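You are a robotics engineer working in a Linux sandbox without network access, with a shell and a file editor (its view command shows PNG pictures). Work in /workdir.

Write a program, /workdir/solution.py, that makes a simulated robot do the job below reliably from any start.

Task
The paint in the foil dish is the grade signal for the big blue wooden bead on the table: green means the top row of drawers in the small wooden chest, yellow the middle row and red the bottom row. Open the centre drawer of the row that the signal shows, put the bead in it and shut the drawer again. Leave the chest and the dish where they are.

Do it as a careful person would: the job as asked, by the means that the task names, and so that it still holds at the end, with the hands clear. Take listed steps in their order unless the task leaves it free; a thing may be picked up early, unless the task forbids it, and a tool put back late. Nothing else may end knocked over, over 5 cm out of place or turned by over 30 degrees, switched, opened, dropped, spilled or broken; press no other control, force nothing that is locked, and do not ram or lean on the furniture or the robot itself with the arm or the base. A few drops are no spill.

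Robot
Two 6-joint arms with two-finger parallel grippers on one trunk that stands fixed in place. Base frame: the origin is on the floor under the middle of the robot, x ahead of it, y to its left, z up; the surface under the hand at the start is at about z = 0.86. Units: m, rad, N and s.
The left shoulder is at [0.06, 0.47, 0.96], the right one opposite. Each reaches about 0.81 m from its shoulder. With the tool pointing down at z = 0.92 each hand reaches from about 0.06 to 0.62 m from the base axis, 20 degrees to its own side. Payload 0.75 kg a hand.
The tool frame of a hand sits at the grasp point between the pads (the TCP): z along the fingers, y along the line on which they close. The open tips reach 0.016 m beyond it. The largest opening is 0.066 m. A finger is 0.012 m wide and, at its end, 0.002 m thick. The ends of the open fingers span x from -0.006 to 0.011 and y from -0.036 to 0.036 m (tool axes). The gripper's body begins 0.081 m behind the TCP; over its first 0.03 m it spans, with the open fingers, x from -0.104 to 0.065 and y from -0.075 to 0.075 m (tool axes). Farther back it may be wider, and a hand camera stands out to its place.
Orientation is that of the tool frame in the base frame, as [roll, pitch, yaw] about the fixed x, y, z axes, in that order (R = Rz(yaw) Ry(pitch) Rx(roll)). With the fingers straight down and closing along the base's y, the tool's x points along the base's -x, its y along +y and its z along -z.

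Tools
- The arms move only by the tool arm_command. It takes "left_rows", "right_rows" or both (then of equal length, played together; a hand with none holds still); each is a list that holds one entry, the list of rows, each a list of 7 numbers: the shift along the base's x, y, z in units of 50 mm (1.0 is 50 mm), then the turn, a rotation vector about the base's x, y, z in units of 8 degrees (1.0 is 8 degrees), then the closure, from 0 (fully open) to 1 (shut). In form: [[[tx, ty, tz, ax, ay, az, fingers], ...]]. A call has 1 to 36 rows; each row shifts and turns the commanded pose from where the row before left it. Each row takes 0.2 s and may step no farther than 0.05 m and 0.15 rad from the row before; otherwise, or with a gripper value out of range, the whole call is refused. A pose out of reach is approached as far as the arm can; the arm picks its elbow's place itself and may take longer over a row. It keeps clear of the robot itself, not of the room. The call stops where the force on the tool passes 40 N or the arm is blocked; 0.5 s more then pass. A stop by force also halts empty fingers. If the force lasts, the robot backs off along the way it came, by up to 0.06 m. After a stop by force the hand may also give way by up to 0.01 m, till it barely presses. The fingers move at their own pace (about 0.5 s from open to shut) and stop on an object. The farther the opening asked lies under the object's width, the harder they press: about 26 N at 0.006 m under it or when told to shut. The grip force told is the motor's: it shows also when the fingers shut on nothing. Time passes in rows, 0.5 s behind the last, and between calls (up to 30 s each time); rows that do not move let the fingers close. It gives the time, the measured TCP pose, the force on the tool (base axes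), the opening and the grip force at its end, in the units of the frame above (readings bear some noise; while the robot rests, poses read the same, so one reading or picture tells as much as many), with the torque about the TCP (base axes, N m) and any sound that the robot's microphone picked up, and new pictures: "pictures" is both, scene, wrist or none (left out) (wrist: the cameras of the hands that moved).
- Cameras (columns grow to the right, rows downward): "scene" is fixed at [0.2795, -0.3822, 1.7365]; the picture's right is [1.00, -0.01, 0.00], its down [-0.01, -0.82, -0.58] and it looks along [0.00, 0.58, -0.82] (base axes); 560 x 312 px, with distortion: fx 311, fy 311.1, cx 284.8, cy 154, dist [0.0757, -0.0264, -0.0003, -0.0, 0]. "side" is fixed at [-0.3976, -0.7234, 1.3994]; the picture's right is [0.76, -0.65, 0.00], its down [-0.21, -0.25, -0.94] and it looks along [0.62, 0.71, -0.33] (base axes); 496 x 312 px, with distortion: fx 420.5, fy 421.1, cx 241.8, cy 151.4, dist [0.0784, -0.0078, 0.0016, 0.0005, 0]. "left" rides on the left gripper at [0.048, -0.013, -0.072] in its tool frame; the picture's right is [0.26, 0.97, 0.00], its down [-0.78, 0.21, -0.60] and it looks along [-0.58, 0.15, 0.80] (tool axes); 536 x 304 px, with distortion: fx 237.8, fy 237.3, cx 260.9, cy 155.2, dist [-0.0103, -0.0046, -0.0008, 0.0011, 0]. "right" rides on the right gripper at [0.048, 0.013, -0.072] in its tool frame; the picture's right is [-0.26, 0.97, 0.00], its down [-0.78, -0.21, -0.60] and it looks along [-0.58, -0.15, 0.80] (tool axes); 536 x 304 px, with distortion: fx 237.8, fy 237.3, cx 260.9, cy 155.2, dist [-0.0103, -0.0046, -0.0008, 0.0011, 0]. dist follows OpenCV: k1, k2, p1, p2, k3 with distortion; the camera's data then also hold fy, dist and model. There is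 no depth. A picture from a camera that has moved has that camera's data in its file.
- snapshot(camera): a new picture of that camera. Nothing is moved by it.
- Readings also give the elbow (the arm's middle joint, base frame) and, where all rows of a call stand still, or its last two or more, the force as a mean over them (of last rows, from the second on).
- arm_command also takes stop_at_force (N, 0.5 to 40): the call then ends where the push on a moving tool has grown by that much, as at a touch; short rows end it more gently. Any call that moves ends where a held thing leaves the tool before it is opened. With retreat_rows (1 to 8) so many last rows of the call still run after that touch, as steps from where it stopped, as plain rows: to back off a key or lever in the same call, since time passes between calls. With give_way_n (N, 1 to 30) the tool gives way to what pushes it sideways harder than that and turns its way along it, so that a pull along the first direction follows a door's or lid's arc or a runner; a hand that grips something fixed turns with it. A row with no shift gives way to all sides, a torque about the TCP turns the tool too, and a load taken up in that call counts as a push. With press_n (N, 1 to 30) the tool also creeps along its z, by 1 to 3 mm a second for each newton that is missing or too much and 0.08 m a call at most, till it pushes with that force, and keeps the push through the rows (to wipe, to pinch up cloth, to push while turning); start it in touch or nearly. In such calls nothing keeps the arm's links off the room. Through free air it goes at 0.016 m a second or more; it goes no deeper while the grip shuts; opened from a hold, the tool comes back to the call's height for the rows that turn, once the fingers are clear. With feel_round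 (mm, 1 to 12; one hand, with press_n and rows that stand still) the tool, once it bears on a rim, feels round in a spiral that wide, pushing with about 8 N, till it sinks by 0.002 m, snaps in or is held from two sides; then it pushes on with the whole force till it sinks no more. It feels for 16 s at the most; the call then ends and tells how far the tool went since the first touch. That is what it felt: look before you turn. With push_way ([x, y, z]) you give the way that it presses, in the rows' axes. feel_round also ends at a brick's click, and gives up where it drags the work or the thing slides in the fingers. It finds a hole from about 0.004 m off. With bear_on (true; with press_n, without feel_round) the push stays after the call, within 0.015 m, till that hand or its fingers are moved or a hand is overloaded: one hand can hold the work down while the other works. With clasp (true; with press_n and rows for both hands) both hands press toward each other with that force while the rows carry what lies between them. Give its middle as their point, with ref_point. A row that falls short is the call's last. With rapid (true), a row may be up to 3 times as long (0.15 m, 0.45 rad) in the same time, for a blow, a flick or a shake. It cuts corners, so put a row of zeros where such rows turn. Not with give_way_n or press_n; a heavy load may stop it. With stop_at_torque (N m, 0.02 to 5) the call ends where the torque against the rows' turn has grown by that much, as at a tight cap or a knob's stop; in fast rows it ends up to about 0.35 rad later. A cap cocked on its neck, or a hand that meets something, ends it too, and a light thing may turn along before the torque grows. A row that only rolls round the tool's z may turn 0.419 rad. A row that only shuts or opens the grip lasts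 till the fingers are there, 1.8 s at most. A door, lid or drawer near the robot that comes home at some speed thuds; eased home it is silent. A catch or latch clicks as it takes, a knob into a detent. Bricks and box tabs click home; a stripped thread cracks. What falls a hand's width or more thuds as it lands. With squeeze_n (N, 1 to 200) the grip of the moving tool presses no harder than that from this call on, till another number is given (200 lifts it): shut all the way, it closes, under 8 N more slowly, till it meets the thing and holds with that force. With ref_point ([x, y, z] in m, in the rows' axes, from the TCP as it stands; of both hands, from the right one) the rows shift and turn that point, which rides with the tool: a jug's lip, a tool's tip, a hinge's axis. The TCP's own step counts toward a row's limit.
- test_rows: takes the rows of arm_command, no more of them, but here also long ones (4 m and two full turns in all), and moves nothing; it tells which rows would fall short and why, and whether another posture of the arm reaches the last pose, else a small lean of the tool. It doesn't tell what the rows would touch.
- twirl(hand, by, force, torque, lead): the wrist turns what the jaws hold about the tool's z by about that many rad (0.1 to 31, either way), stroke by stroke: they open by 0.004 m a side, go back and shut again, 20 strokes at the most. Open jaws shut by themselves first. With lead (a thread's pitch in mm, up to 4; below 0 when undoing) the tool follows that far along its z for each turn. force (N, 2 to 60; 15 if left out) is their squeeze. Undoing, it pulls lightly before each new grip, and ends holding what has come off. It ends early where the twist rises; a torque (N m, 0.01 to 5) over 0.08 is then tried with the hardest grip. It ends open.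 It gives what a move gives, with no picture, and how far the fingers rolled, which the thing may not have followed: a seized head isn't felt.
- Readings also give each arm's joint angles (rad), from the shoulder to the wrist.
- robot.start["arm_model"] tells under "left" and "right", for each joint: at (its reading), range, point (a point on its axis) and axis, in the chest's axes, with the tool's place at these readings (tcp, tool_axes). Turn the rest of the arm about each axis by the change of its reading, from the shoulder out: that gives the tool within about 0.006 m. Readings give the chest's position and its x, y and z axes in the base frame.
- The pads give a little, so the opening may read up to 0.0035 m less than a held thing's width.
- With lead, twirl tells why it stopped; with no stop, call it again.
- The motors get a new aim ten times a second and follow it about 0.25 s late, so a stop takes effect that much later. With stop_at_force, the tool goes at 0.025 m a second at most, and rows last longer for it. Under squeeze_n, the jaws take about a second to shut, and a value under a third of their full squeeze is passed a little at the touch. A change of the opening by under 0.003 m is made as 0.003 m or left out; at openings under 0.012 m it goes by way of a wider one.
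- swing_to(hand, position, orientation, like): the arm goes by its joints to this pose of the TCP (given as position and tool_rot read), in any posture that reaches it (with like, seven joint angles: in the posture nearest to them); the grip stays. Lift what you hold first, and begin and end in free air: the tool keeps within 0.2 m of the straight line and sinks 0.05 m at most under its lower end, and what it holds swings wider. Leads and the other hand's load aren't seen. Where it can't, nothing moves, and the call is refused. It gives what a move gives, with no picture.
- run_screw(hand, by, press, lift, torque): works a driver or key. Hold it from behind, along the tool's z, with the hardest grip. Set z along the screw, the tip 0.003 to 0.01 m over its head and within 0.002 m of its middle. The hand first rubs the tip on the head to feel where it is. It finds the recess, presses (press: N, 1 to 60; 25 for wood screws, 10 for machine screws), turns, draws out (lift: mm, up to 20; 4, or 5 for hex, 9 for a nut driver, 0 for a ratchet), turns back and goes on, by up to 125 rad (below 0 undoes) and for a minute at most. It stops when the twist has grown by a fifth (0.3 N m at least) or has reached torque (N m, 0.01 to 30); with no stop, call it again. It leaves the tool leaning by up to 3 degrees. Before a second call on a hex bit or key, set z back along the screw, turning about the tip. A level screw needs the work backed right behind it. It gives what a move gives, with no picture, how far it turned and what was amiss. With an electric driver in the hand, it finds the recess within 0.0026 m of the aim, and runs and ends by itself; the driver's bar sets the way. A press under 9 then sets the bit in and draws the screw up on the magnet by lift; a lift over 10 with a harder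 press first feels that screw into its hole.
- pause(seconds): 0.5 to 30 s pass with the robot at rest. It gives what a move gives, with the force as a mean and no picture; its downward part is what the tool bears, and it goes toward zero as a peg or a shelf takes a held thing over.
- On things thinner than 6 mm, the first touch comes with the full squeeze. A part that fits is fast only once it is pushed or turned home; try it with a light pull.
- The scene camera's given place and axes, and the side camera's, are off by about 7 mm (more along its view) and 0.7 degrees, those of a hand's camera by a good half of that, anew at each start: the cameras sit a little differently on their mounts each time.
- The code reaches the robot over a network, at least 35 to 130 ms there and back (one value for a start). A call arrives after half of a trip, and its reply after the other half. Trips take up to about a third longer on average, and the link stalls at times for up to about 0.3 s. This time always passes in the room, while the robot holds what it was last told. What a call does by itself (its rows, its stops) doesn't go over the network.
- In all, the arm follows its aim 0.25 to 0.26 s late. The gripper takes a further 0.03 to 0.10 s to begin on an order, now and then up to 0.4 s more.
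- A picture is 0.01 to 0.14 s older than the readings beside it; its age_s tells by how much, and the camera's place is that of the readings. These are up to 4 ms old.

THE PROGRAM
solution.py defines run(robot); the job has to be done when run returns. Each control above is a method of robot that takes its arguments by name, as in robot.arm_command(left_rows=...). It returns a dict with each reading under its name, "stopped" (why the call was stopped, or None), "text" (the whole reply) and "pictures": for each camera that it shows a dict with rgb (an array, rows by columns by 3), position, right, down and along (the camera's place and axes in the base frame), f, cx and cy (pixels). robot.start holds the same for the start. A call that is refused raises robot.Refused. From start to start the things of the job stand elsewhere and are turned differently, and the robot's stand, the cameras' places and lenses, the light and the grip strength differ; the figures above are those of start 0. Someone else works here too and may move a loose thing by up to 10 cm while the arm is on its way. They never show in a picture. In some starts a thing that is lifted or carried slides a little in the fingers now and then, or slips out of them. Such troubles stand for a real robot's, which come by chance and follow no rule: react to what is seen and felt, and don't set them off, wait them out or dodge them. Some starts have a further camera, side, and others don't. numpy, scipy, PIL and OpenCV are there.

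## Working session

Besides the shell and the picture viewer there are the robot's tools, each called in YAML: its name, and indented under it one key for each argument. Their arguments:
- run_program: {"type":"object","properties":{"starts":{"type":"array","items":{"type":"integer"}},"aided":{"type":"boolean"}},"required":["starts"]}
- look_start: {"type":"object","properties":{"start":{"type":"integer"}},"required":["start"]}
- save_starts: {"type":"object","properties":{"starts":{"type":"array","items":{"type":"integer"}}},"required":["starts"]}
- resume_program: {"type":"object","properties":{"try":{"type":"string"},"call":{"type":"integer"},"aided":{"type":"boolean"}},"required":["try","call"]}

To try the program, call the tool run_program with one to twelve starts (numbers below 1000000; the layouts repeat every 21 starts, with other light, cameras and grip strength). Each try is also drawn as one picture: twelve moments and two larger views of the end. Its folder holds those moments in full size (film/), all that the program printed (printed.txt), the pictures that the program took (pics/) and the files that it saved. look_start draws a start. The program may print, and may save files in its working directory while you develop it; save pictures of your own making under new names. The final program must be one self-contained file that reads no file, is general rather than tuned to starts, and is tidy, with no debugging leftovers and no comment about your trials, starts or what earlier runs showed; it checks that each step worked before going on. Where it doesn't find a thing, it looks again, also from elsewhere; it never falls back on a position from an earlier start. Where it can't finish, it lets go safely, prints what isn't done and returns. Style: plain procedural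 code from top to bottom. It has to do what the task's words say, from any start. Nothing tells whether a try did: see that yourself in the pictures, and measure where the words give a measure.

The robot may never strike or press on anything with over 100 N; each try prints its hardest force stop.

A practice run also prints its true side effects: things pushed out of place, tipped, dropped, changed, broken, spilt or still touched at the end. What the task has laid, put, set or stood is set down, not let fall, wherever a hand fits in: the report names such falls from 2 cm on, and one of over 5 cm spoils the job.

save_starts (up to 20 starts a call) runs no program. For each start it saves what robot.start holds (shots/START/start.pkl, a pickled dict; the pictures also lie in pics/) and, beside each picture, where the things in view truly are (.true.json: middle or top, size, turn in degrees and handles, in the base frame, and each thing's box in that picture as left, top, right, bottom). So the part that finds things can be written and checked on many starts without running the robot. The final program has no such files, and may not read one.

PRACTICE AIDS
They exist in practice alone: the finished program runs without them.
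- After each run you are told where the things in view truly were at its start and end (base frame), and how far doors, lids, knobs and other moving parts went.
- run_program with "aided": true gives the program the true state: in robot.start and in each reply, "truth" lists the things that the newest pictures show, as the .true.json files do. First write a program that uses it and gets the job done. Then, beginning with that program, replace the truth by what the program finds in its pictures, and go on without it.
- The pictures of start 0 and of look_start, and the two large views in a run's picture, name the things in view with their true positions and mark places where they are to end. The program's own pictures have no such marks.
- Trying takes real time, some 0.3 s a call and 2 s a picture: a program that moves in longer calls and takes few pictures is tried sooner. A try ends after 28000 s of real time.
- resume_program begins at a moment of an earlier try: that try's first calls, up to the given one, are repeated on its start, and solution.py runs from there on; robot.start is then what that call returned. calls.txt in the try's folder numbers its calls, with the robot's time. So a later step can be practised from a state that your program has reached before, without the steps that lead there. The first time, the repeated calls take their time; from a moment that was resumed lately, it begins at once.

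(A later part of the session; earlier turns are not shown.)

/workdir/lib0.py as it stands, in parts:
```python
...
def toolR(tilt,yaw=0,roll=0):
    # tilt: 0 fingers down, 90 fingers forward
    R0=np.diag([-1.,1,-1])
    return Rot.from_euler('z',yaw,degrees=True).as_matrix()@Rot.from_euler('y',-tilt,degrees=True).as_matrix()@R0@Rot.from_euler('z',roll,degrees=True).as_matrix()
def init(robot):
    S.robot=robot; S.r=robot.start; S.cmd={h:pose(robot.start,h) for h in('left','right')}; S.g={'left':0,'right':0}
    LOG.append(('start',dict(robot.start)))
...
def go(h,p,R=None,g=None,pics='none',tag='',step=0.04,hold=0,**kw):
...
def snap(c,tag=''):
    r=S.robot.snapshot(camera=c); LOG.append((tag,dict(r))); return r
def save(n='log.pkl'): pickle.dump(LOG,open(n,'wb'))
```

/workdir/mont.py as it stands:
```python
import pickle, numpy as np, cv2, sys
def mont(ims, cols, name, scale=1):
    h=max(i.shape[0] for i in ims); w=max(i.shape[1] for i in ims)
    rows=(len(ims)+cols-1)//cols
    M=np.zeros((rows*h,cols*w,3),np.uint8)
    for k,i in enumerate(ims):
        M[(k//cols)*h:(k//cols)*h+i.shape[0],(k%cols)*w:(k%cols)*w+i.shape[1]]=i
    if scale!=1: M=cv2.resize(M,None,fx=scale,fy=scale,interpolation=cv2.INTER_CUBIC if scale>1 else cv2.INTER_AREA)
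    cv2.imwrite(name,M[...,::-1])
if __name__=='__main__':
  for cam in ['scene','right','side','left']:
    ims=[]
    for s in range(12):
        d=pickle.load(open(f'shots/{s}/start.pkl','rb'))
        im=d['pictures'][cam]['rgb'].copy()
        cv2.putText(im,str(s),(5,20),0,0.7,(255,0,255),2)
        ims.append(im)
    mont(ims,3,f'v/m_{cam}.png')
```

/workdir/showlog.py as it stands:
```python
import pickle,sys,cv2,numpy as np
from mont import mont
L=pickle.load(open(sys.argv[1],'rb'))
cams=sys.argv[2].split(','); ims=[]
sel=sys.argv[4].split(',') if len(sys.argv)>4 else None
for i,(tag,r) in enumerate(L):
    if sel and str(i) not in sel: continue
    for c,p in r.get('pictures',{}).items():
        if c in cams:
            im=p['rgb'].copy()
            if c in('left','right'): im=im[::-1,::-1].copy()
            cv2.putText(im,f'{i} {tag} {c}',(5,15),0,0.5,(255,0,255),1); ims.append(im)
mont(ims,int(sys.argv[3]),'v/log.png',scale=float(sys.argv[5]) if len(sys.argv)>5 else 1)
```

View /workdir/v/a.png

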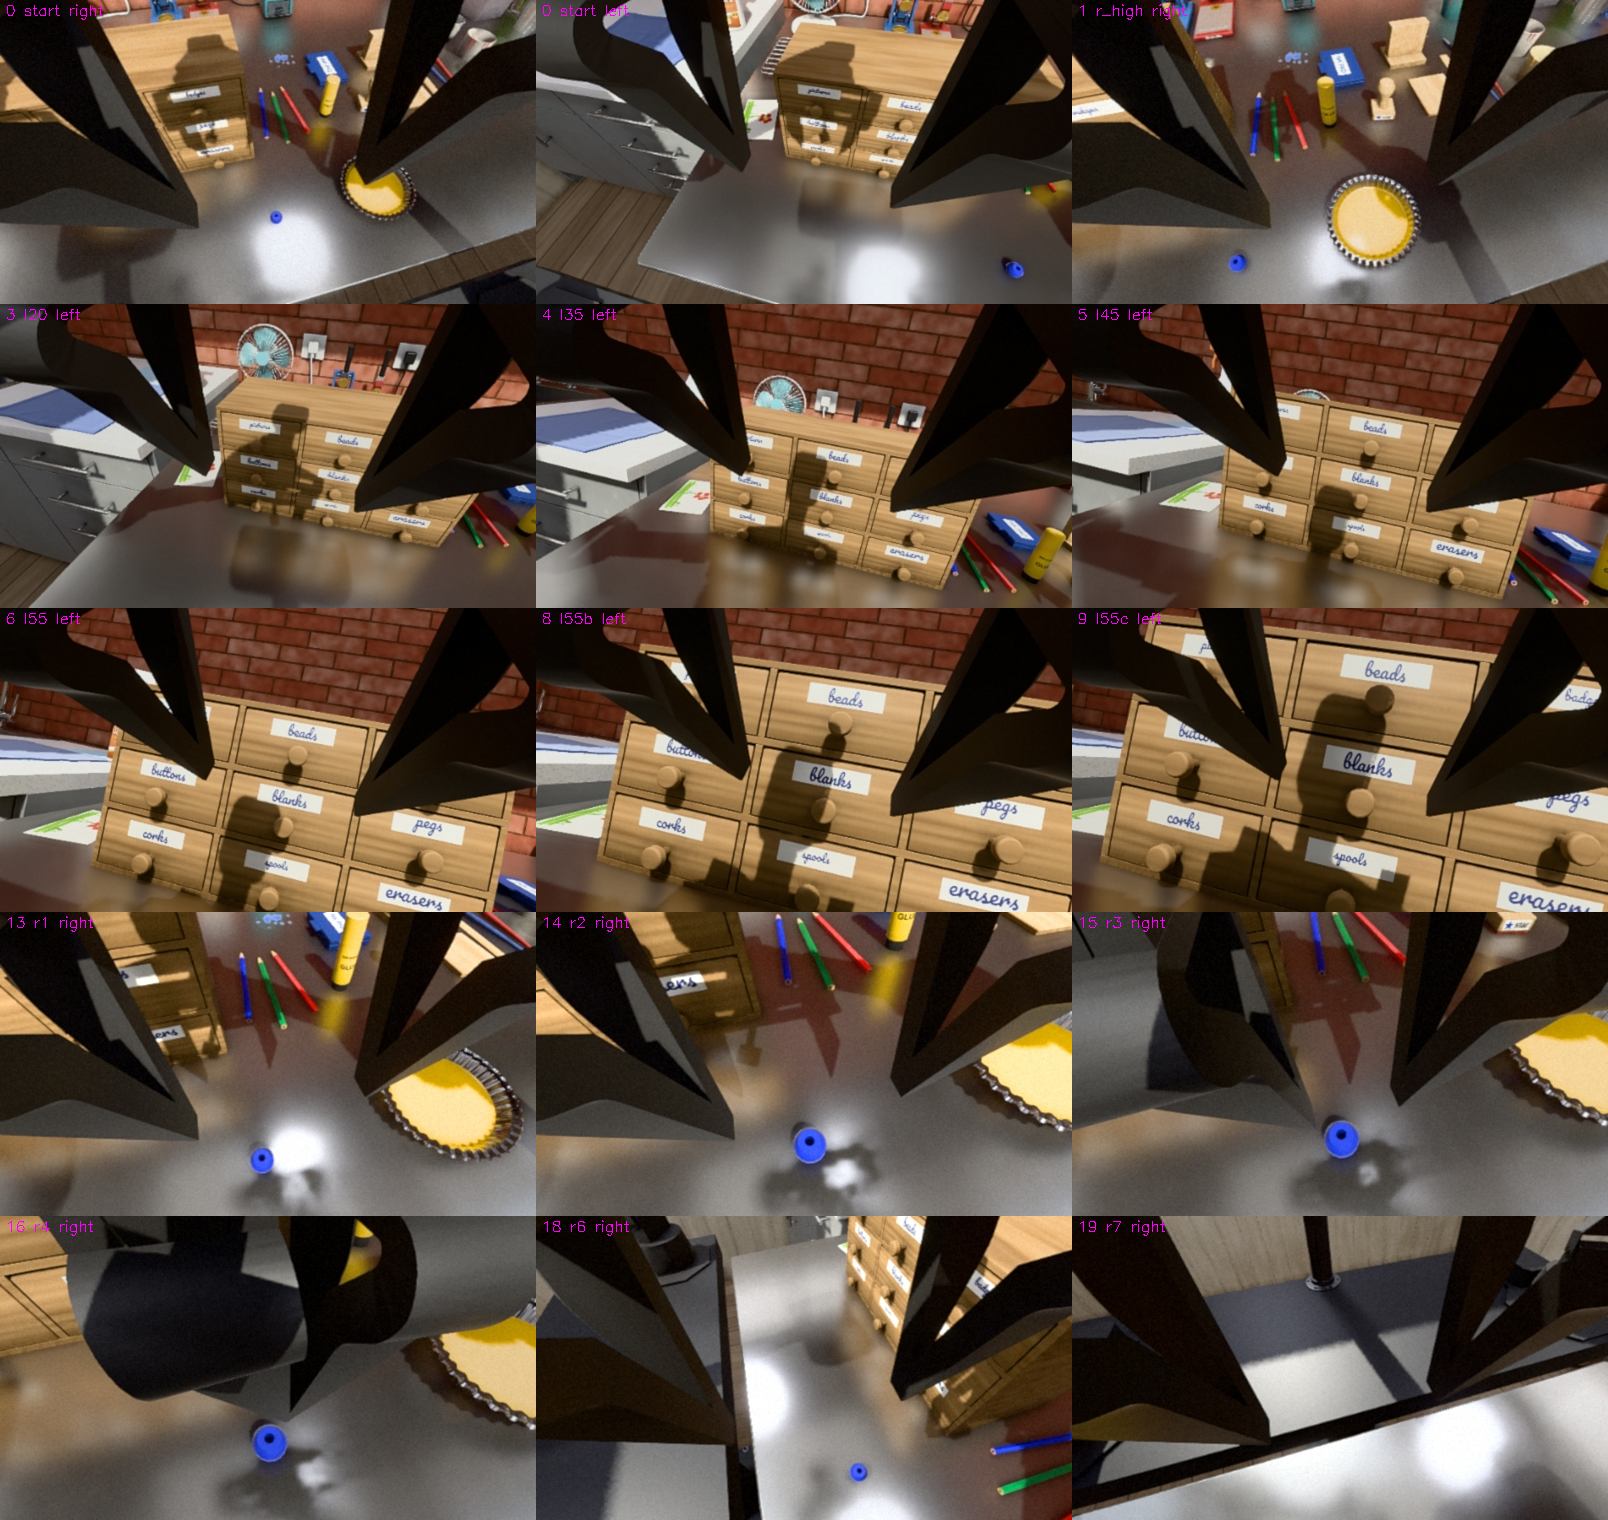

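View /workdir/v/log.png

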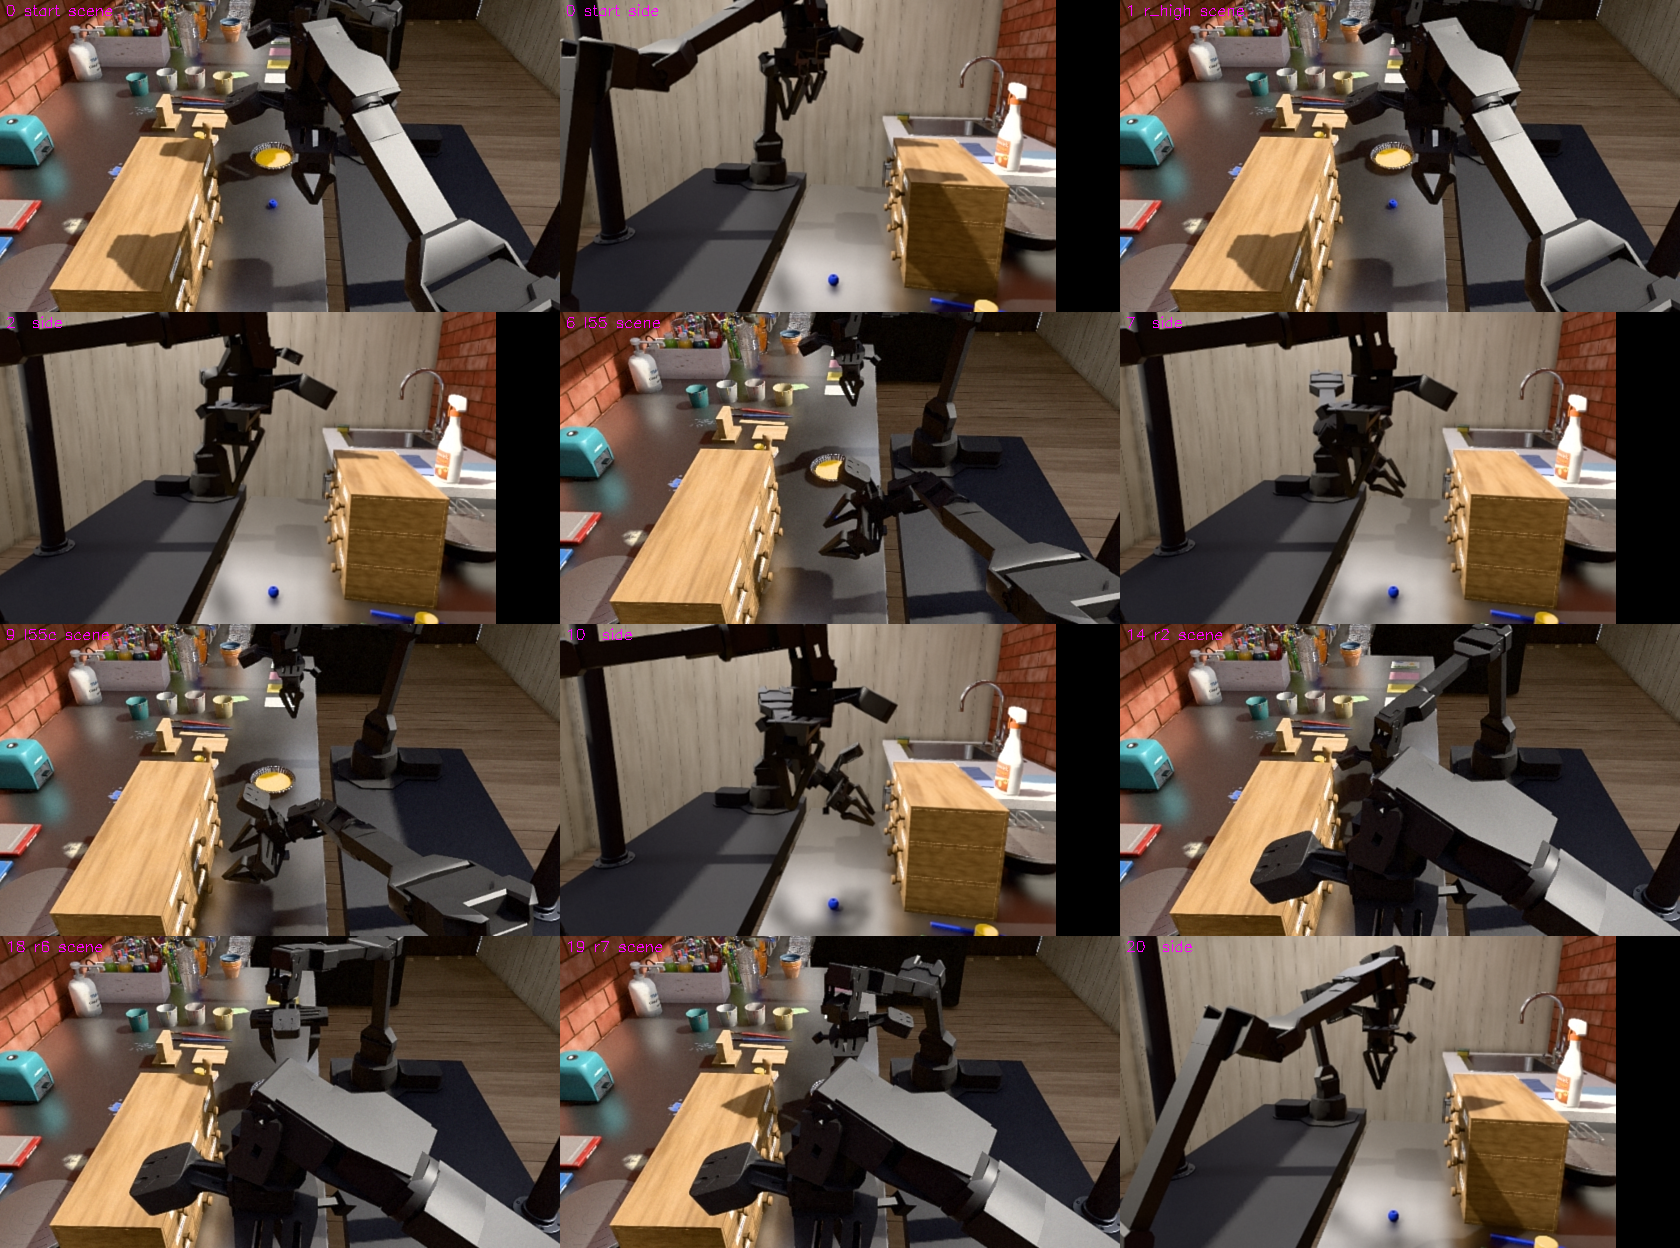

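```bash
cd /workdir; python3 showlog.py runs/003_start2/log.pkl left 1 5,8 3
```

```text
(no output)
```

View /workdir/v/log.png

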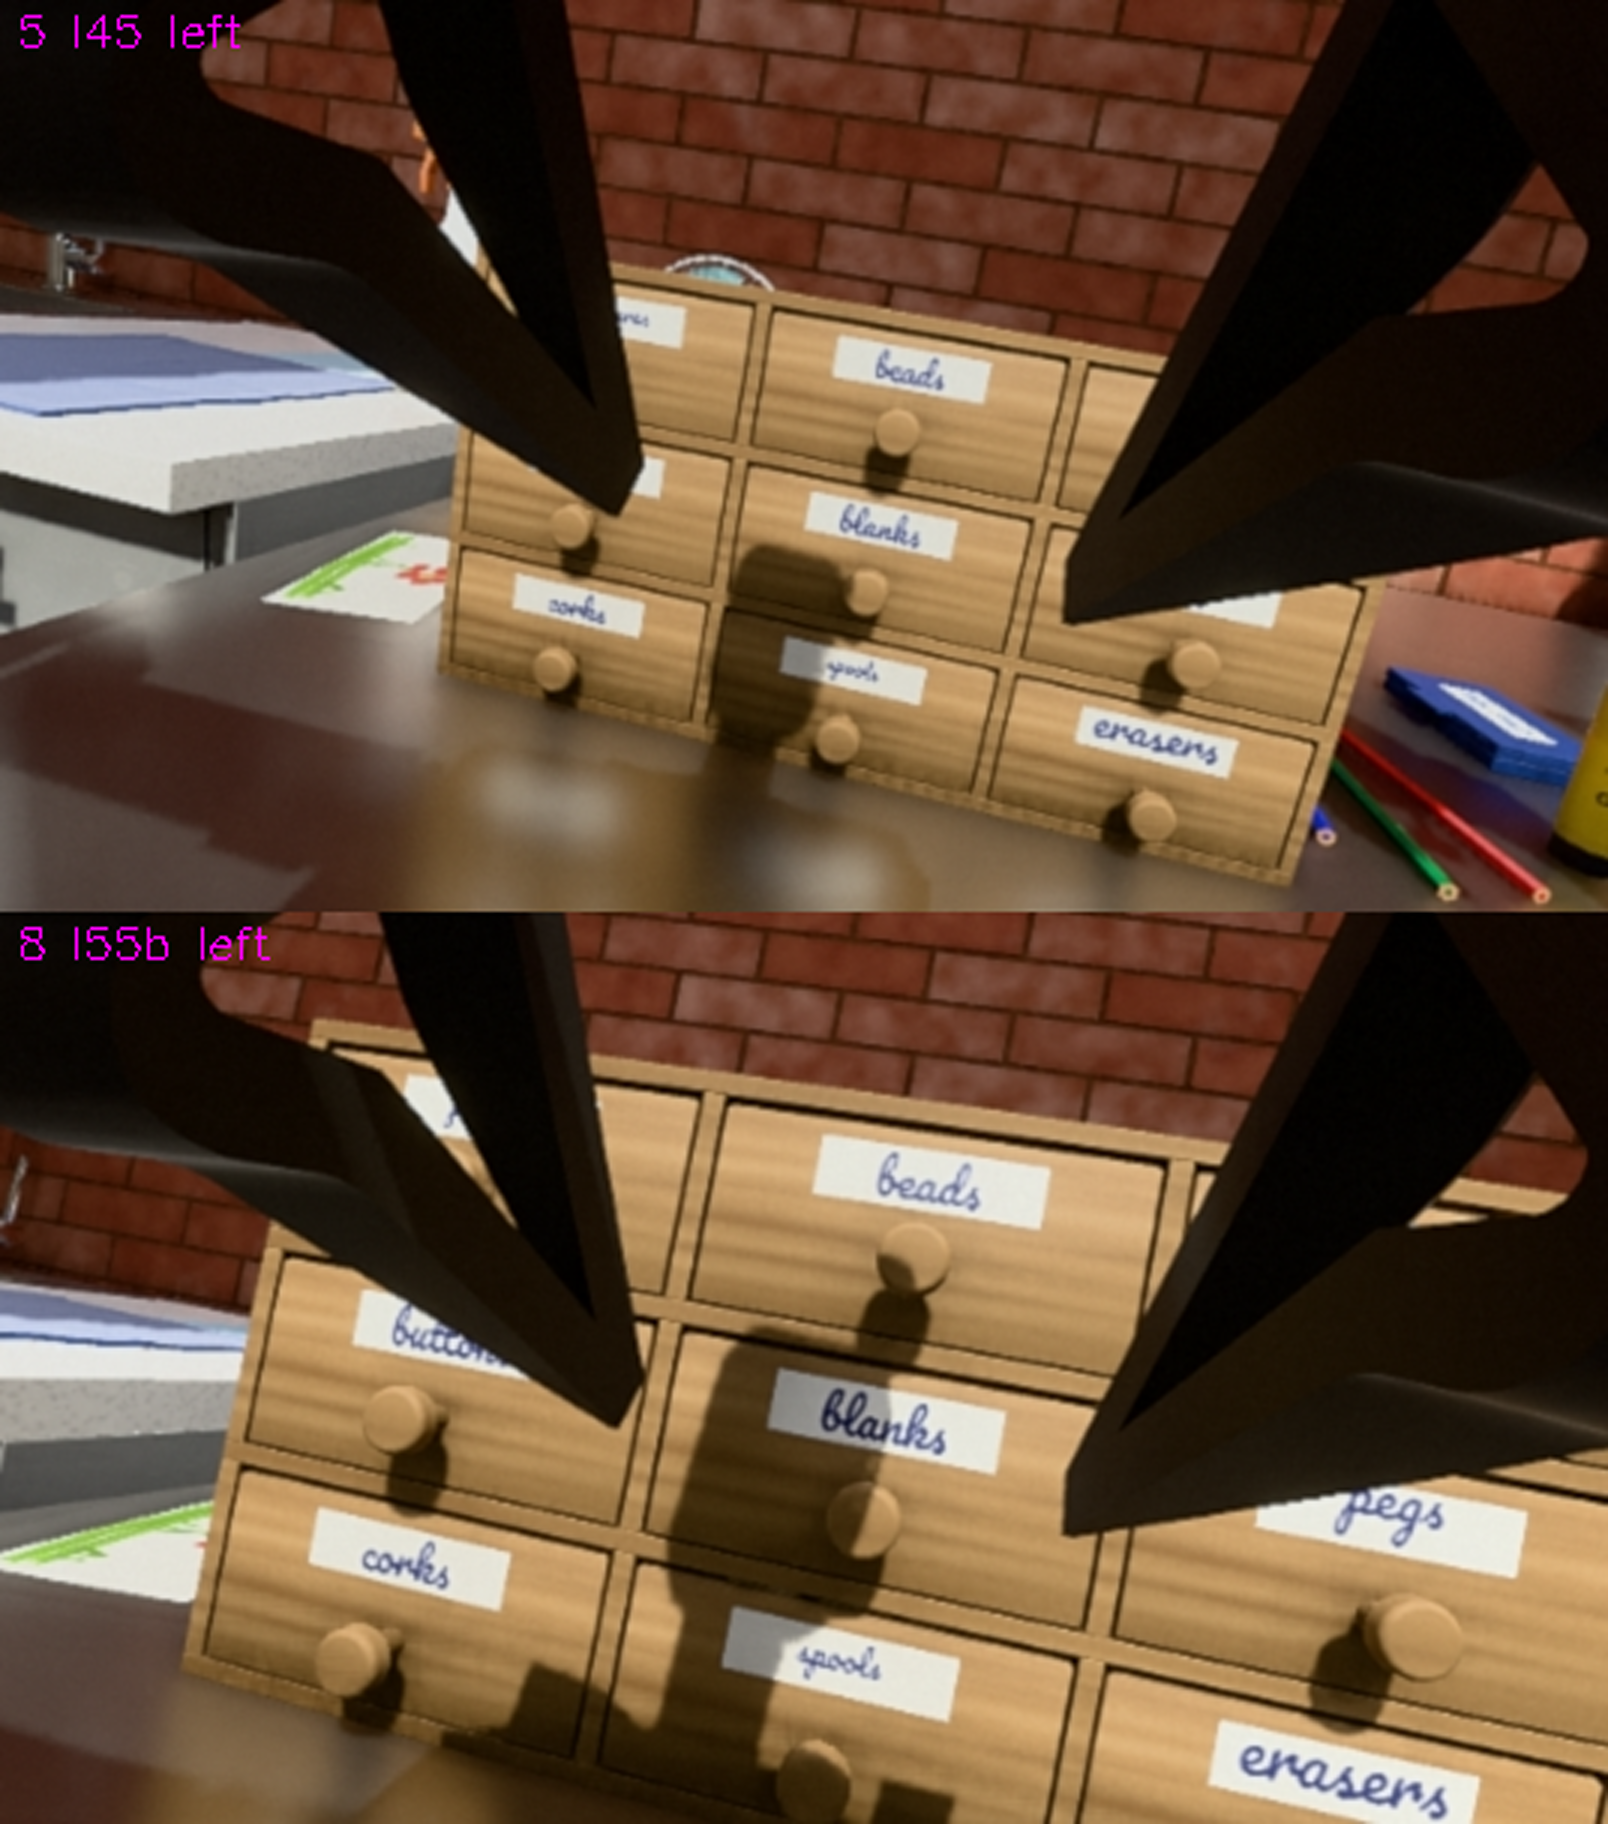

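```bash
cd /workdir; cat > t1.py <<'E'
import pickle,cv2,numpy as np
from scipy.spatial.transform import Rotation as Rot
np.set_printoptions(precision=4,suppress=True,linewidth=200)
L=pickle.load(open('runs/003_start2/log.pkl','rb'))
def KD(p): return np.array([[p['f'],0,p['cx']],[0,p['fy'],p['cy']],[0,0,1]]),np.array(p['dist'],float)
def px(u,v): return (535-((u+0.5)/3-0.5),303-((v+0.5)/3-0.5))
def op(c,r,sy,sz): return [0.465,0.04+c*0.124+sy*0.059,0.959+r*0.064+sz*0.029]
pts={5:[(op(0,1,1,1),(772,308)),(op(0,1,-1,1),(1070,357)),(op(0,1,1,-1),(752,443)),(op(0,1,-1,-1),(1039,502)),(op(1,-1,1,1),(462,545)),(op(1,-1,-1,1),(708,602)),(op(-1,-1,1,1),(1016,674)),(op(-1,-1,-1,1),(1316,742)),(op(-1,-1,-1,-1),(1280,868)),(op(-1,0,-1,-1),(1321,725)),(op(0,0,-1,1),(1033,519)),(op(0,-1,-1,1),(999,670))],
8:[(op(0,1,1,1),(725,1094-912)),(op(0,1,-1,1),(1170,1158-912)),(op(0,1,1,-1),(691,1299-912)),(op(1,0,1,1),(280,1249-912)),(op(1,0,1,-1),(245,1441-912)),(op(1,-1,1,1),(240,1461-912)),(op(1,-1,1,-1),(204,1653-912)),(op(1,-1,-1,1),(614,1549-912)),(op(0,0,-1,-1),(1084,1630-912)),(op(0,-1,-1,1),(1079,1656-912)),(op(-1,-1,1,1),(1106,1662-912)),(op(0,0,1,1),(682,1322-912))]}
knobs={5:[((0,1),(897,432)),((0,0),(866,592)),((0,-1),(836,740)),((1,0),(570,526)),((1,-1),(553,668)),((-1,0),(1196,663)),((-1,-1),(1152,815))],8:[((0,1),(914,1257-912)),((0,0),(862,1519-912)),((1,0),(395,1419-912)),((1,-1),(348,1659-912)),((-1,0),(1419,1638-912))]}
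outs=[]
for i in pts:
    p=L[i][1]['pictures']['left']; K,D=KD(p)
    X=np.array([a for a,b in pts[i]]); U=np.array([px(*b) for a,b in pts[i]])
    ok,rv,tv=cv2.solvePnP(X,U,K,D); R=cv2.Rodrigues(rv)[0]; C=(-R.T@tv).ravel()
    R0=np.array([p['right'],p['down'],p['along']])
    print(i,'dC',(C-p['position'])*1000,'dR',np.degrees(Rot.from_matrix(R.T@R0).as_rotvec()),'res',np.abs(cv2.projectPoints(X,rv,tv,K,D)[0][:,0]-U).max())
    A=[];b=[]
    for (c,r),u in knobs[i]:
        n=cv2.undistortPoints(np.array([[px(*u)]]),K,D)[0,0]; d=R.T@[*n,1]
        # y = 0.04+c*.124 ; z = z0+r*.064 ; unknown x, z0
        A.append([d[1]/d[0],0]); b.append(0.04+c*.124-C[1]+d[1]/d[0]*C[0])
        A.append([d[2]/d[0],-1]); b.append(r*.064-C[2]+d[2]/d[0]*C[0])
    print('knob face x,z',np.linalg.lstsq(np.array(A),np.array(b),rcond=None)[0])
    ys=0.04+0.2-np.arange(1600)/4000; zs=1.069-np.arange(880)/4000
    Y,Z=np.meshgrid(ys,zs); P=np.stack([np.full_like(Y,0.465),Y,Z],-1).reshape(-1,3)
    uv=cv2.projectPoints(P,rv,tv,K,D)[0].reshape(880,1600,2).astype(np.float32)
    o=cv2.remap(p['rgb'],uv[...,0],uv[...,1],cv2.INTER_CUBIC)
    outs.append(o)
cv2.imwrite('v/a.png',np.vstack(outs)[...,::-1])
E
python3 t1.py
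```

```text
5 dC [-11.6031   3.3601   0.5893] dR [ 1.0481 -0.9915 -1.2216] res 1.0930742753298546
knob face x,z [0.4486 0.9496]
8 dC [-10.1983   3.0603   2.2782] dR [ 1.212  -0.0748 -1.2395] res 1.7010081939477004
knob face x,z [0.4481 0.9493]
```

View /workdir/v/a.png

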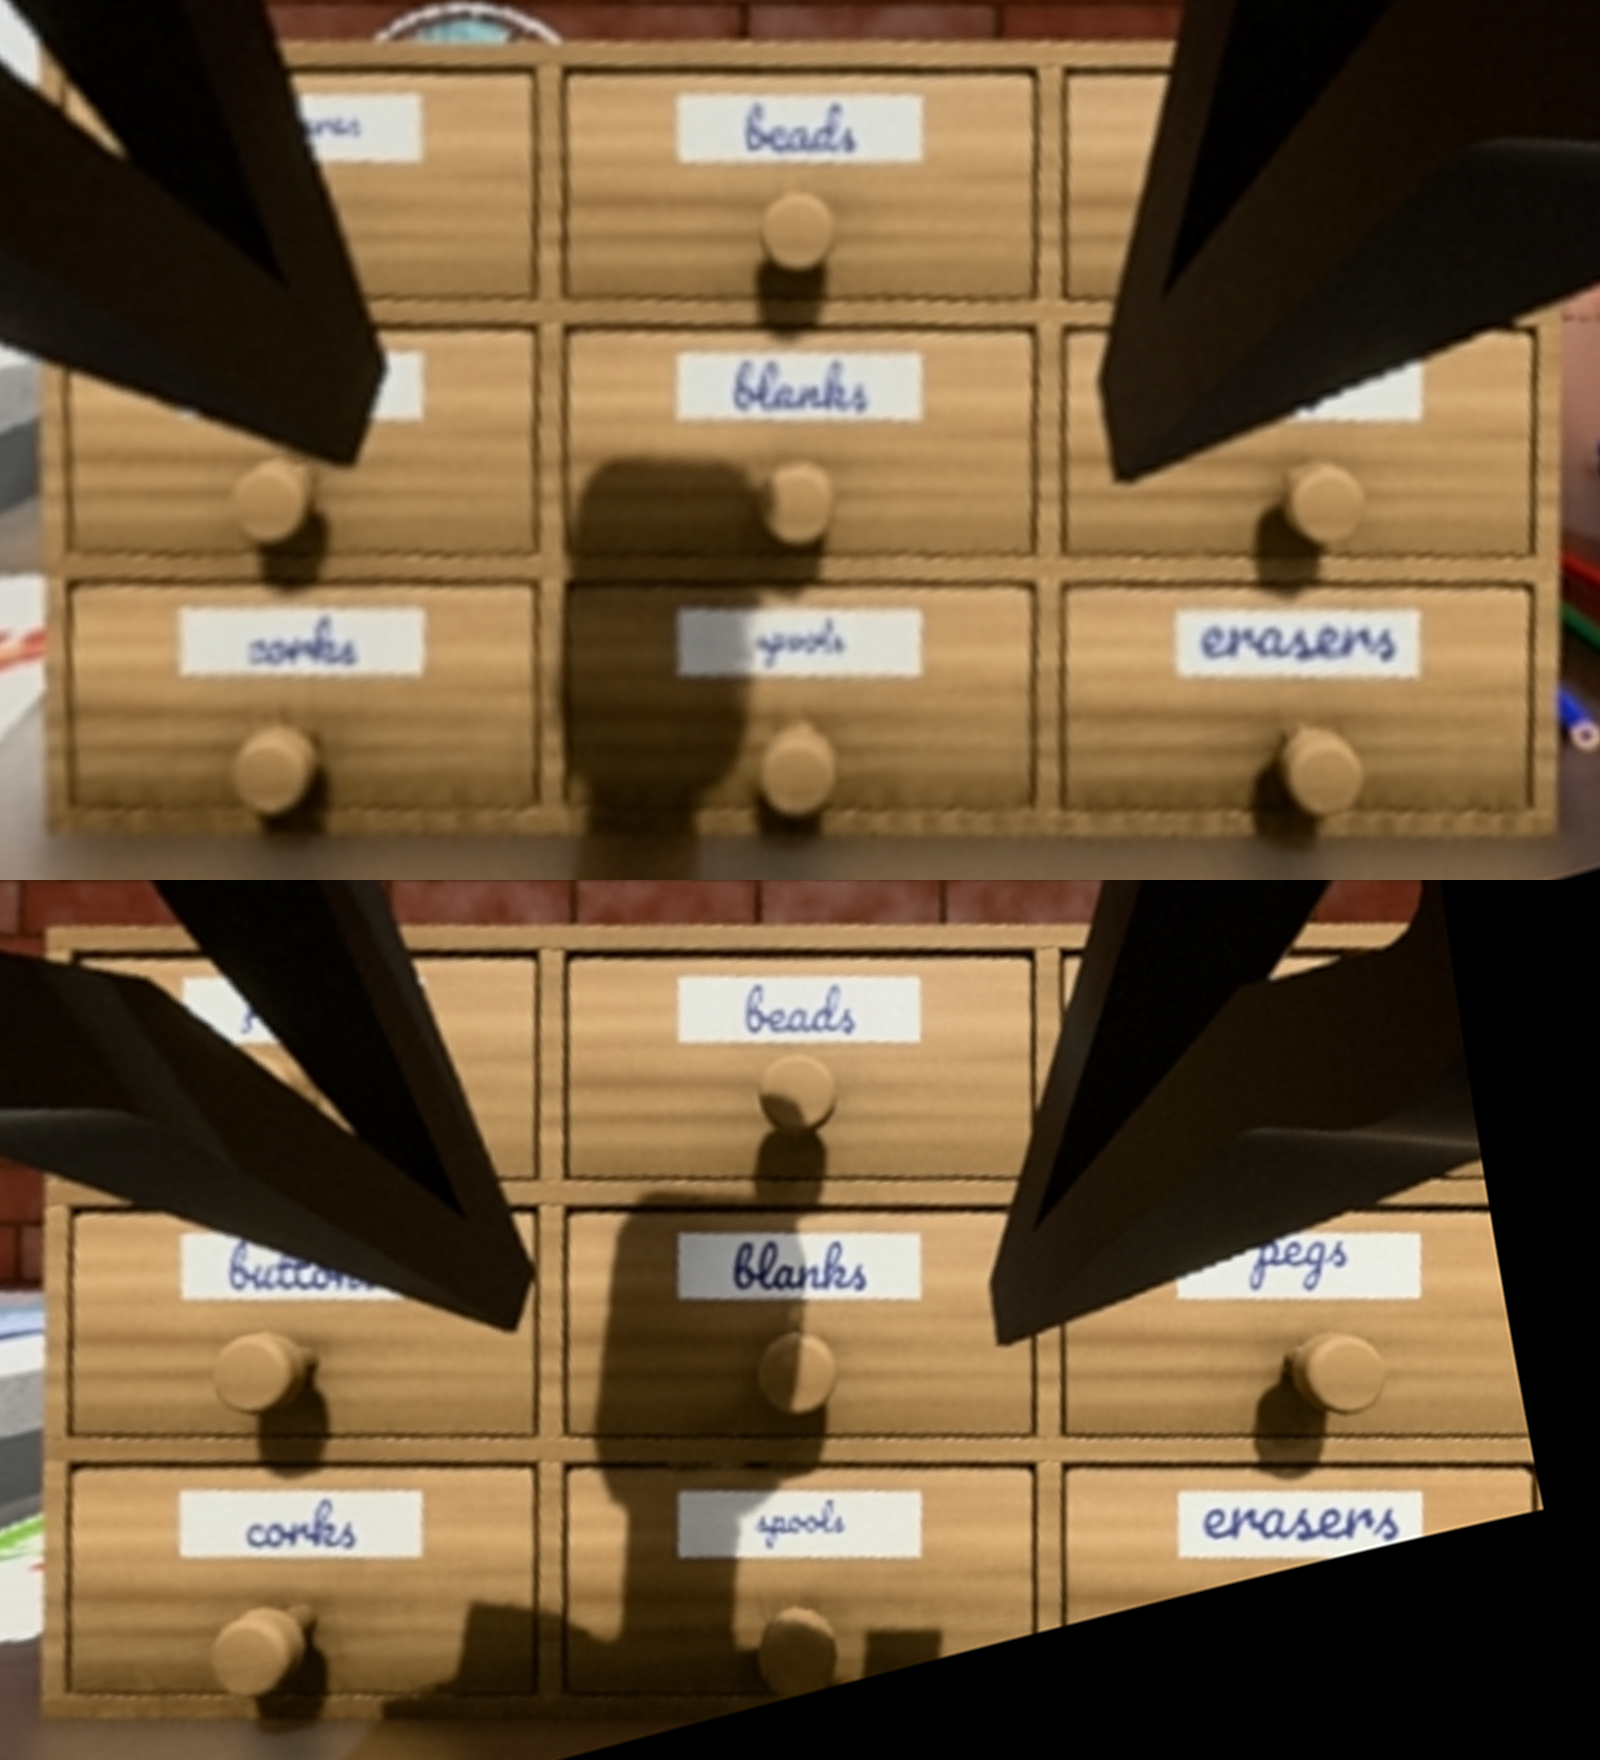

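```bash
cd /workdir; cat > t2.py <<'E'
import pickle,cv2,numpy as np
from scipy.spatial.transform import Rotation as Rot
from scipy.ndimage import map_coordinates
from scipy.optimize import least_squares, minimize
np.set_printoptions(precision=4,suppress=True,linewidth=200)
def mount(d,h):
    p=d['pictures'][h]; R=Rot.from_euler('xyz',d[h+'_tool_rot']).as_matrix()
    return R.T@(p['position']-np.array(d[h+'_position'])), R.T@np.array([p['right'],p['down'],p['along']]).T
D=[pickle.load(open(f'shots/{s}/start.pkl','rb')) for s in range(40)]
M={}
for h in('left','right'):
    ms=[mount(d,h) for d in D]
    M[h]=(np.mean([m[0] for m in ms],0),np.mean([m[1] for m in ms],0))
    print(h,M[h][0],np.std([m[0] for m in ms],0),M[h][1].T, set((d['pictures'][h]['f'],d['pictures'][h]['cx'],d['pictures'][h]['cy']) for d in D))
p=D[0]['pictures']['left']
K=np.array([[p['f'],0,p['cx']],[0,p['fy'],p['cy']],[0,0,1]]);DD=np.array(p['dist'],float)
def px(u,v): return (535-((u+0.5)/3-0.5),303-((v+0.5)/3-0.5))
C,R=M['left']
for u in [(548,0),(642,464),(620,512),(210,265),(1355,0),(1067,560),(1064,623),(1608,537)]:
    n=cv2.undistortPoints(np.array([[px(*u)]]),K,DD)[0,0]; d=R@[*n,1]
    print(u,'z=.016',C+d*(0.016-C[2])/d[2],'y=33',C+d*(np.sign(d[1])*0.033-C[1])/d[1])
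E
python3 t2.py
cat > e2.py <<'E'
def run(robot):
    init(robot)
    try:
        go('left',[0.20,0.47,1.17],toolR(0),tag='away')
        go('right',[0.12,-0.2,1.17],toolR(0),tag='away')
        snap('side','bg')
        P=[0.33,-0.38,1.06]
        for yaw,g in[(0,0),(0,0.7),(90,0.7),(90,0),(179,0),(179,0.7)]:
            go('right',P,toolR(0,yaw),g=g,hold=6,tag=f'y{yaw}')
            snap('side',f'y{yaw}')
        go('right',P,toolR(0,0),g=0,tag='y0')
        # settling
        for k in range(4): 
            r=robot.pause(seconds=0.5); print(r['time'],r['right_position'],r['right_contact_force'])
        p=np.array(P,float)
        for d in [(0,0,-0.06),(0,0,0.002),(0,0,0.002),(0,0,0.002),(0,0,0.002),(0,0,0.002),(0,0,0.002),(0.002,0,0),(0.002,0,0),(0.002,0,0),(0.002,0,0),(0,0.002,0),(0,0.002,0),(0,0.002,0),(0,-0.002,0),(0,-0.002,0),(0,-0.002,0),(0,-0.002,0),(0,0,0.05),(0.05,0,0),(-0.05,0,0),(0,0.05,0),(0,-0.05,0)]:
            p=p+d
            go('right',p,tag=str(d))
            for k in range(2): 
                r=robot.pause(seconds=0.7); print('   ',r['time'],(np.array(r['right_position'])-p)*1000,r['right_contact_force'])
    finally: save()
E
cat lib0.py e2.py > solution.py
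```

```text
left [ 0.0482 -0.0129 -0.0713] [0.001  0.0007 0.0007] [[ 0.2561  0.9666  0.0002]
 [-0.7757  0.2057 -0.5966]
 [-0.5767  0.1526  0.8025]] {(237.8, 260.9, 155.2)}
right [ 0.0486  0.0126 -0.0726] [0.0017 0.0015 0.0003] [[-0.256   0.9667  0.0003]
 [-0.7758 -0.2052 -0.5967]
 [-0.5767 -0.153   0.8025]] {(237.8, 260.9, 155.2)}
(548, 0) z=.016 [-0.1491  0.1214  0.016 ] y=33 [-0.0193  0.033  -0.0414]
(642, 464) z=.016 [-0.0041  0.0289  0.016 ] y=33 [-0.0091  0.033   0.0245]
(620, 512) z=.016 [0.0045 0.0286 0.016 ] y=33 [-0.0001  0.033   0.0253]
(210, 265) z=.016 [-0.026   0.1271  0.016 ] y=33 [ 0.0239  0.033  -0.0427]
(1355, 0) z=.016 [-0.2128 -0.1059  0.016 ] y=33 [-0.0082 -0.033  -0.0524]
(1067, 560) z=.016 [-0.0041 -0.0335  0.016 ] y=33 [-0.0029 -0.033   0.014 ]
(1064, 623) z=.016 [ 0.0053 -0.0336  0.016 ] y=33 [ 0.0066 -0.033   0.0133]
(1608, 537) z=.016 [-0.0274 -0.1085  0.016 ] y=33 [ 0.0323 -0.033  -0.0529]
```

run_program:
  starts: [2]

```text
start 2: the program ran to its end; ended at 113 s after 89 calls; force stops 0; side effects: none; picture: runs/004_start2/film.png
truly, at the start (base frame, m): blanks drawer middle [0.535, 0.04, 0.949], slid to 0.0 (shut 0.0, open 0.11); big bead middle [0.34, -0.16, 0.868], turned -180.0 degrees; pictures drawer middle [0.535, 0.164, 1.013], slid to 0.0 (shut 0.0, open 0.11); badges drawer middle [0.535, -0.084, 1.013], slid to 0.0 (shut 0.0, open 0.11); beads drawer middle [0.535, 0.04, 1.013], slid to 0.0 (shut 0.0, open 0.11); buttons drawer middle [0.535, 0.164, 0.949], slid to 0.0 (shut 0.0, open 0.11); pegs drawer middle [0.535, -0.084, 0.949], slid to 0.0 (shut 0.0, open 0.11); small wooden chest middle [0.54, 0.04, 0.959], turned -180.0 degrees; foil dish middle [0.35, -0.34, 0.872], turned -180.0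 degrees; corks drawer middle [0.535, 0.164, 0.885], slid to 0.0 (shut 0.0, open 0.11); erasers drawer middle [0.535, -0.084, 0.885], slid to 0.0 (shut 0.0, open 0.11); spools drawer middle [0.535, 0.04, 0.885], slid to 0.0 (shut 0.0, open 0.11); glue stick cap middle [0.54, -0.32, 0.943], turned -90.0 degrees; glue stick middle [0.54, -0.32, 0.904], turned -90.0 degrees; blunt pencil middle [0.558, -0.222, 0.864], turned -91.0 degrees; blunt pencil middle [0.578, -0.191, 0.864], turned -97.0 degrees
truly, at the end (base frame, m): blanks drawer middle [0.535, 0.04, 0.949], slid to 0.0 (shut 0.0, open 0.11); big bead middle [0.34, -0.16, 0.868], turned -180.0 degrees; foil dish middle [0.35, -0.34, 0.872], turned -180.0 degrees; glue stick cap middle [0.54, -0.32, 0.943], turned -90.0 degrees; glue stick middle [0.54, -0.32, 0.904], turned -90.0 degrees; rubber stamp middle [0.54, -0.42, 0.899], turned -102.0 degrees; blunt pencil middle [0.571, -0.258, 0.864], turned -82.0 degrees; blunt pencil middle [0.558, -0.222, 0.864], turned -91.0 degrees; wooden plaque middle [0.56, -0.54, 0.864], turned -180.0 degrees; badges drawer middle [0.535, -0.084, 1.013], slid to 0.0 (shut 0.0, open 0.11); blunt pencil middle [0.578, -0.191, 0.864], turned -97.0 degrees; pegs drawer middle [0.535, -0.084, 0.949], slid to 0.0 (shut 0.0, open 0.11); ink pad lid middle [0.68, -0.374, 0.876], turned to -0.0 degrees (shut 0.0, open 115.0); ink pad middle [0.68, -0.375, 0.867], turned -180.0 degrees; erasers drawer middle [0.535, -0.084, 0.885], slid to 0.0 (shut 0.0, open 0.11); wooden stirrer middle [0.6, -0.61, 0.861], turned 176.0 degrees
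truly, parts that move: blanks drawer slides from 0 (shut) to 110 (open) mm: 0 at the start, 0 to 0 on the way, 0 at the end; pictures drawer slides from 0 (shut) to 110 (open) mm: 0 at the start, 0 to 0 on the way, 0 at the end; badges drawer slides from 0 (shut) to 110 (open) mm: 0 at the start, 0 to 0 on the way, 0 at the end; beads drawer slides from 0 (shut) to 110 (open) mm: 0 at the start, 0 to 0 on the way, 0 at the end; buttons drawer slides from 0 (shut) to 110 (open) mm: 0 at the start, 0 to 0 on the way, 0 at the end; pegs drawer slides from 0 (shut) to 110 (open) mm: 0 at the start, 0 to 0 on the way, 0 at the end; corks drawer slides from 0 (shut) to 110 (open) mm: 0 at the start, 0 to 0 on the way, 0 at the end; erasers drawer slides from 0 (shut) to 110 (open) mm: 0 at the start, 0 to 0 on the way, 0 at the end
   81.5 [-4.2 -4.2  4.3] [-7.5, -3.8, -2.4]
(0, -0.002, 0) right t 82.2 cmd [ 0.338 -0.376  1.012] err [-4.1 -2.1  4.3] rerr [ 0.7 -0.1  0.1] F [-6.2, -1.0, -2.5] w 0.0658 0.1 q [0.316, -0.222, 0.0, 1.96, 0.012, 1.4, 0.312] None
    83.5 [-4.  -2.1  4.4] [-6.0, -1.7, -1.2]
    84.8 [-4.2 -2.1  4.5] [-5.5, -1.0, -2.1]
(0, -0.002, 0) right t 85.6 cmd [ 0.338 -0.378  1.012] err [-3.4 -1.6  4.6] rerr [ 0.7 -0.1  0.1] F [-4.8, 0.0, -2.3] w 0.0658 0.0 q [0.311, -0.222, 0.0, 1.958, 0.012, 1.4, 0.305] None
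    86.8 [-3.3 -1.8  4.6] [-4.3, -0.8, -0.6]
    88.1 [-3.2 -1.9  4.7] [-4.1, -0.4, -1.8]
(0, -0.002, 0) right t 88.9 cmd [ 0.338 -0.38   1.012] err [-2.9 -1.3  4.7] rerr [ 0.7 -0.1  0.1] F [-3.7, 0.1, -1.6] w 0.0658 0.1 q [0.304, -0.222, 0.0, 1.958, 0.012, 1.401, 0.298] None
    90.2 [-2.9 -1.4  4.7] [-2.4, 0.7, 0.5]
    91.5 [-2.9 -1.5  4.6] [-2.7, 0.2, 0.3]
(0, -0.002, 0) right t 92.2 cmd [ 0.338 -0.382  1.012] err [-2.4 -1.9  4.6] rerr [ 0.7 -0.1  0.1] F [1.5, 2.1, 3.4] w 0.0658 0.1 q [0.295, -0.222, 0.0, 1.958, 0.012, 1.401, 0.29] None
    93.5 [-2.5 -2.1  4.4] [1.8, 1.3, 3.6]
    94.8 [-2.1 -2.3  4.1] [-1.1, 2.2, 0.9]
(0, 0, 0.05) right t 95.8 cmd [ 0.338 -0.382  1.062] err [-2.6 -2.9 -4.9] rerr [0.3 1.2 0.2] F [-3.0, 0.4, -9.4] w 0.0658 0.1 q [0.291, -0.222, 0.0, 1.822, 0.012, 1.56, 0.288] None
    97.0 [-2.4 -2.8 -3.5] [-3.3, -0.2, -8.7]
    98.3 [-2.3 -2.8 -3.1] [-1.6, 0.0, -7.3]
(0.05, 0, 0) right t 99.3 cmd [ 0.388 -0.382  1.062] err [-6.9 -3.   1.8] rerr [0.7 0.2 0.1] F [-12.7, -2.4, -9.9] w 0.0658 0.0 q [0.251, -0.091, 0.0, 1.663, 0.012, 1.571, 0.25] None
    100.6 [-6.  -2.9  2.5] [-12.7, -2.1, -9.0]
    101.8 [-5.7 -2.9  2.8] [-11.6, -2.3, -7.3]
(-0.05, 0, 0) right t 102.8 cmd [ 0.338 -0.382  1.062] err [ 2.8 -2.2 -0.2] rerr [ 0.4  0.9 -0. ] F [13.9, 2.6, 7.6] w 0.0658 0.0 q [0.288, -0.208, 0.0, 1.792, 0.012, 1.571, 0.286] None
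    104.3 [ 1.5 -2.3 -0.5] [13.8, 2.4, 6.6]
    105.5 [ 1.3 -2.3 -0.7] [13.0, 2.7, 5.2]
(0, 0.05, 0) right t 106.5 cmd [ 0.338 -0.332  1.062] err [-4.3 -4.4  2.4] rerr [0.5 0.4 0. ] F [-11.3, -6.5, -8.6] w 0.0658 0.1 q [0.447, -0.178, 0.0, 1.754, 0.01, 1.569, 0.447] None
    107.8 [-3.8 -3.2  2.7] [-10.4, -7.2, -7.3]
    109.1 [-3.6 -3.   3. ] [-9.1, -6.3, -4.7]
(0, -0.05, 0) right t 110.1 cmd [ 0.338 -0.382  1.062] err [2.4 1.1 1.6] rerr [0.5 0.6 0.2] F [14.1, 6.6, 5.2] w 0.0658 0.0 q [0.3, -0.209, 0.0, 1.789, 0.012, 1.573, 0.295] None
    111.3 [ 1.8 -0.6  1.3] [12.9, 4.8, 4.4]
    112.6 [ 1.5 -0.7  1.2] [12.0, 4.7, 3.9]
```

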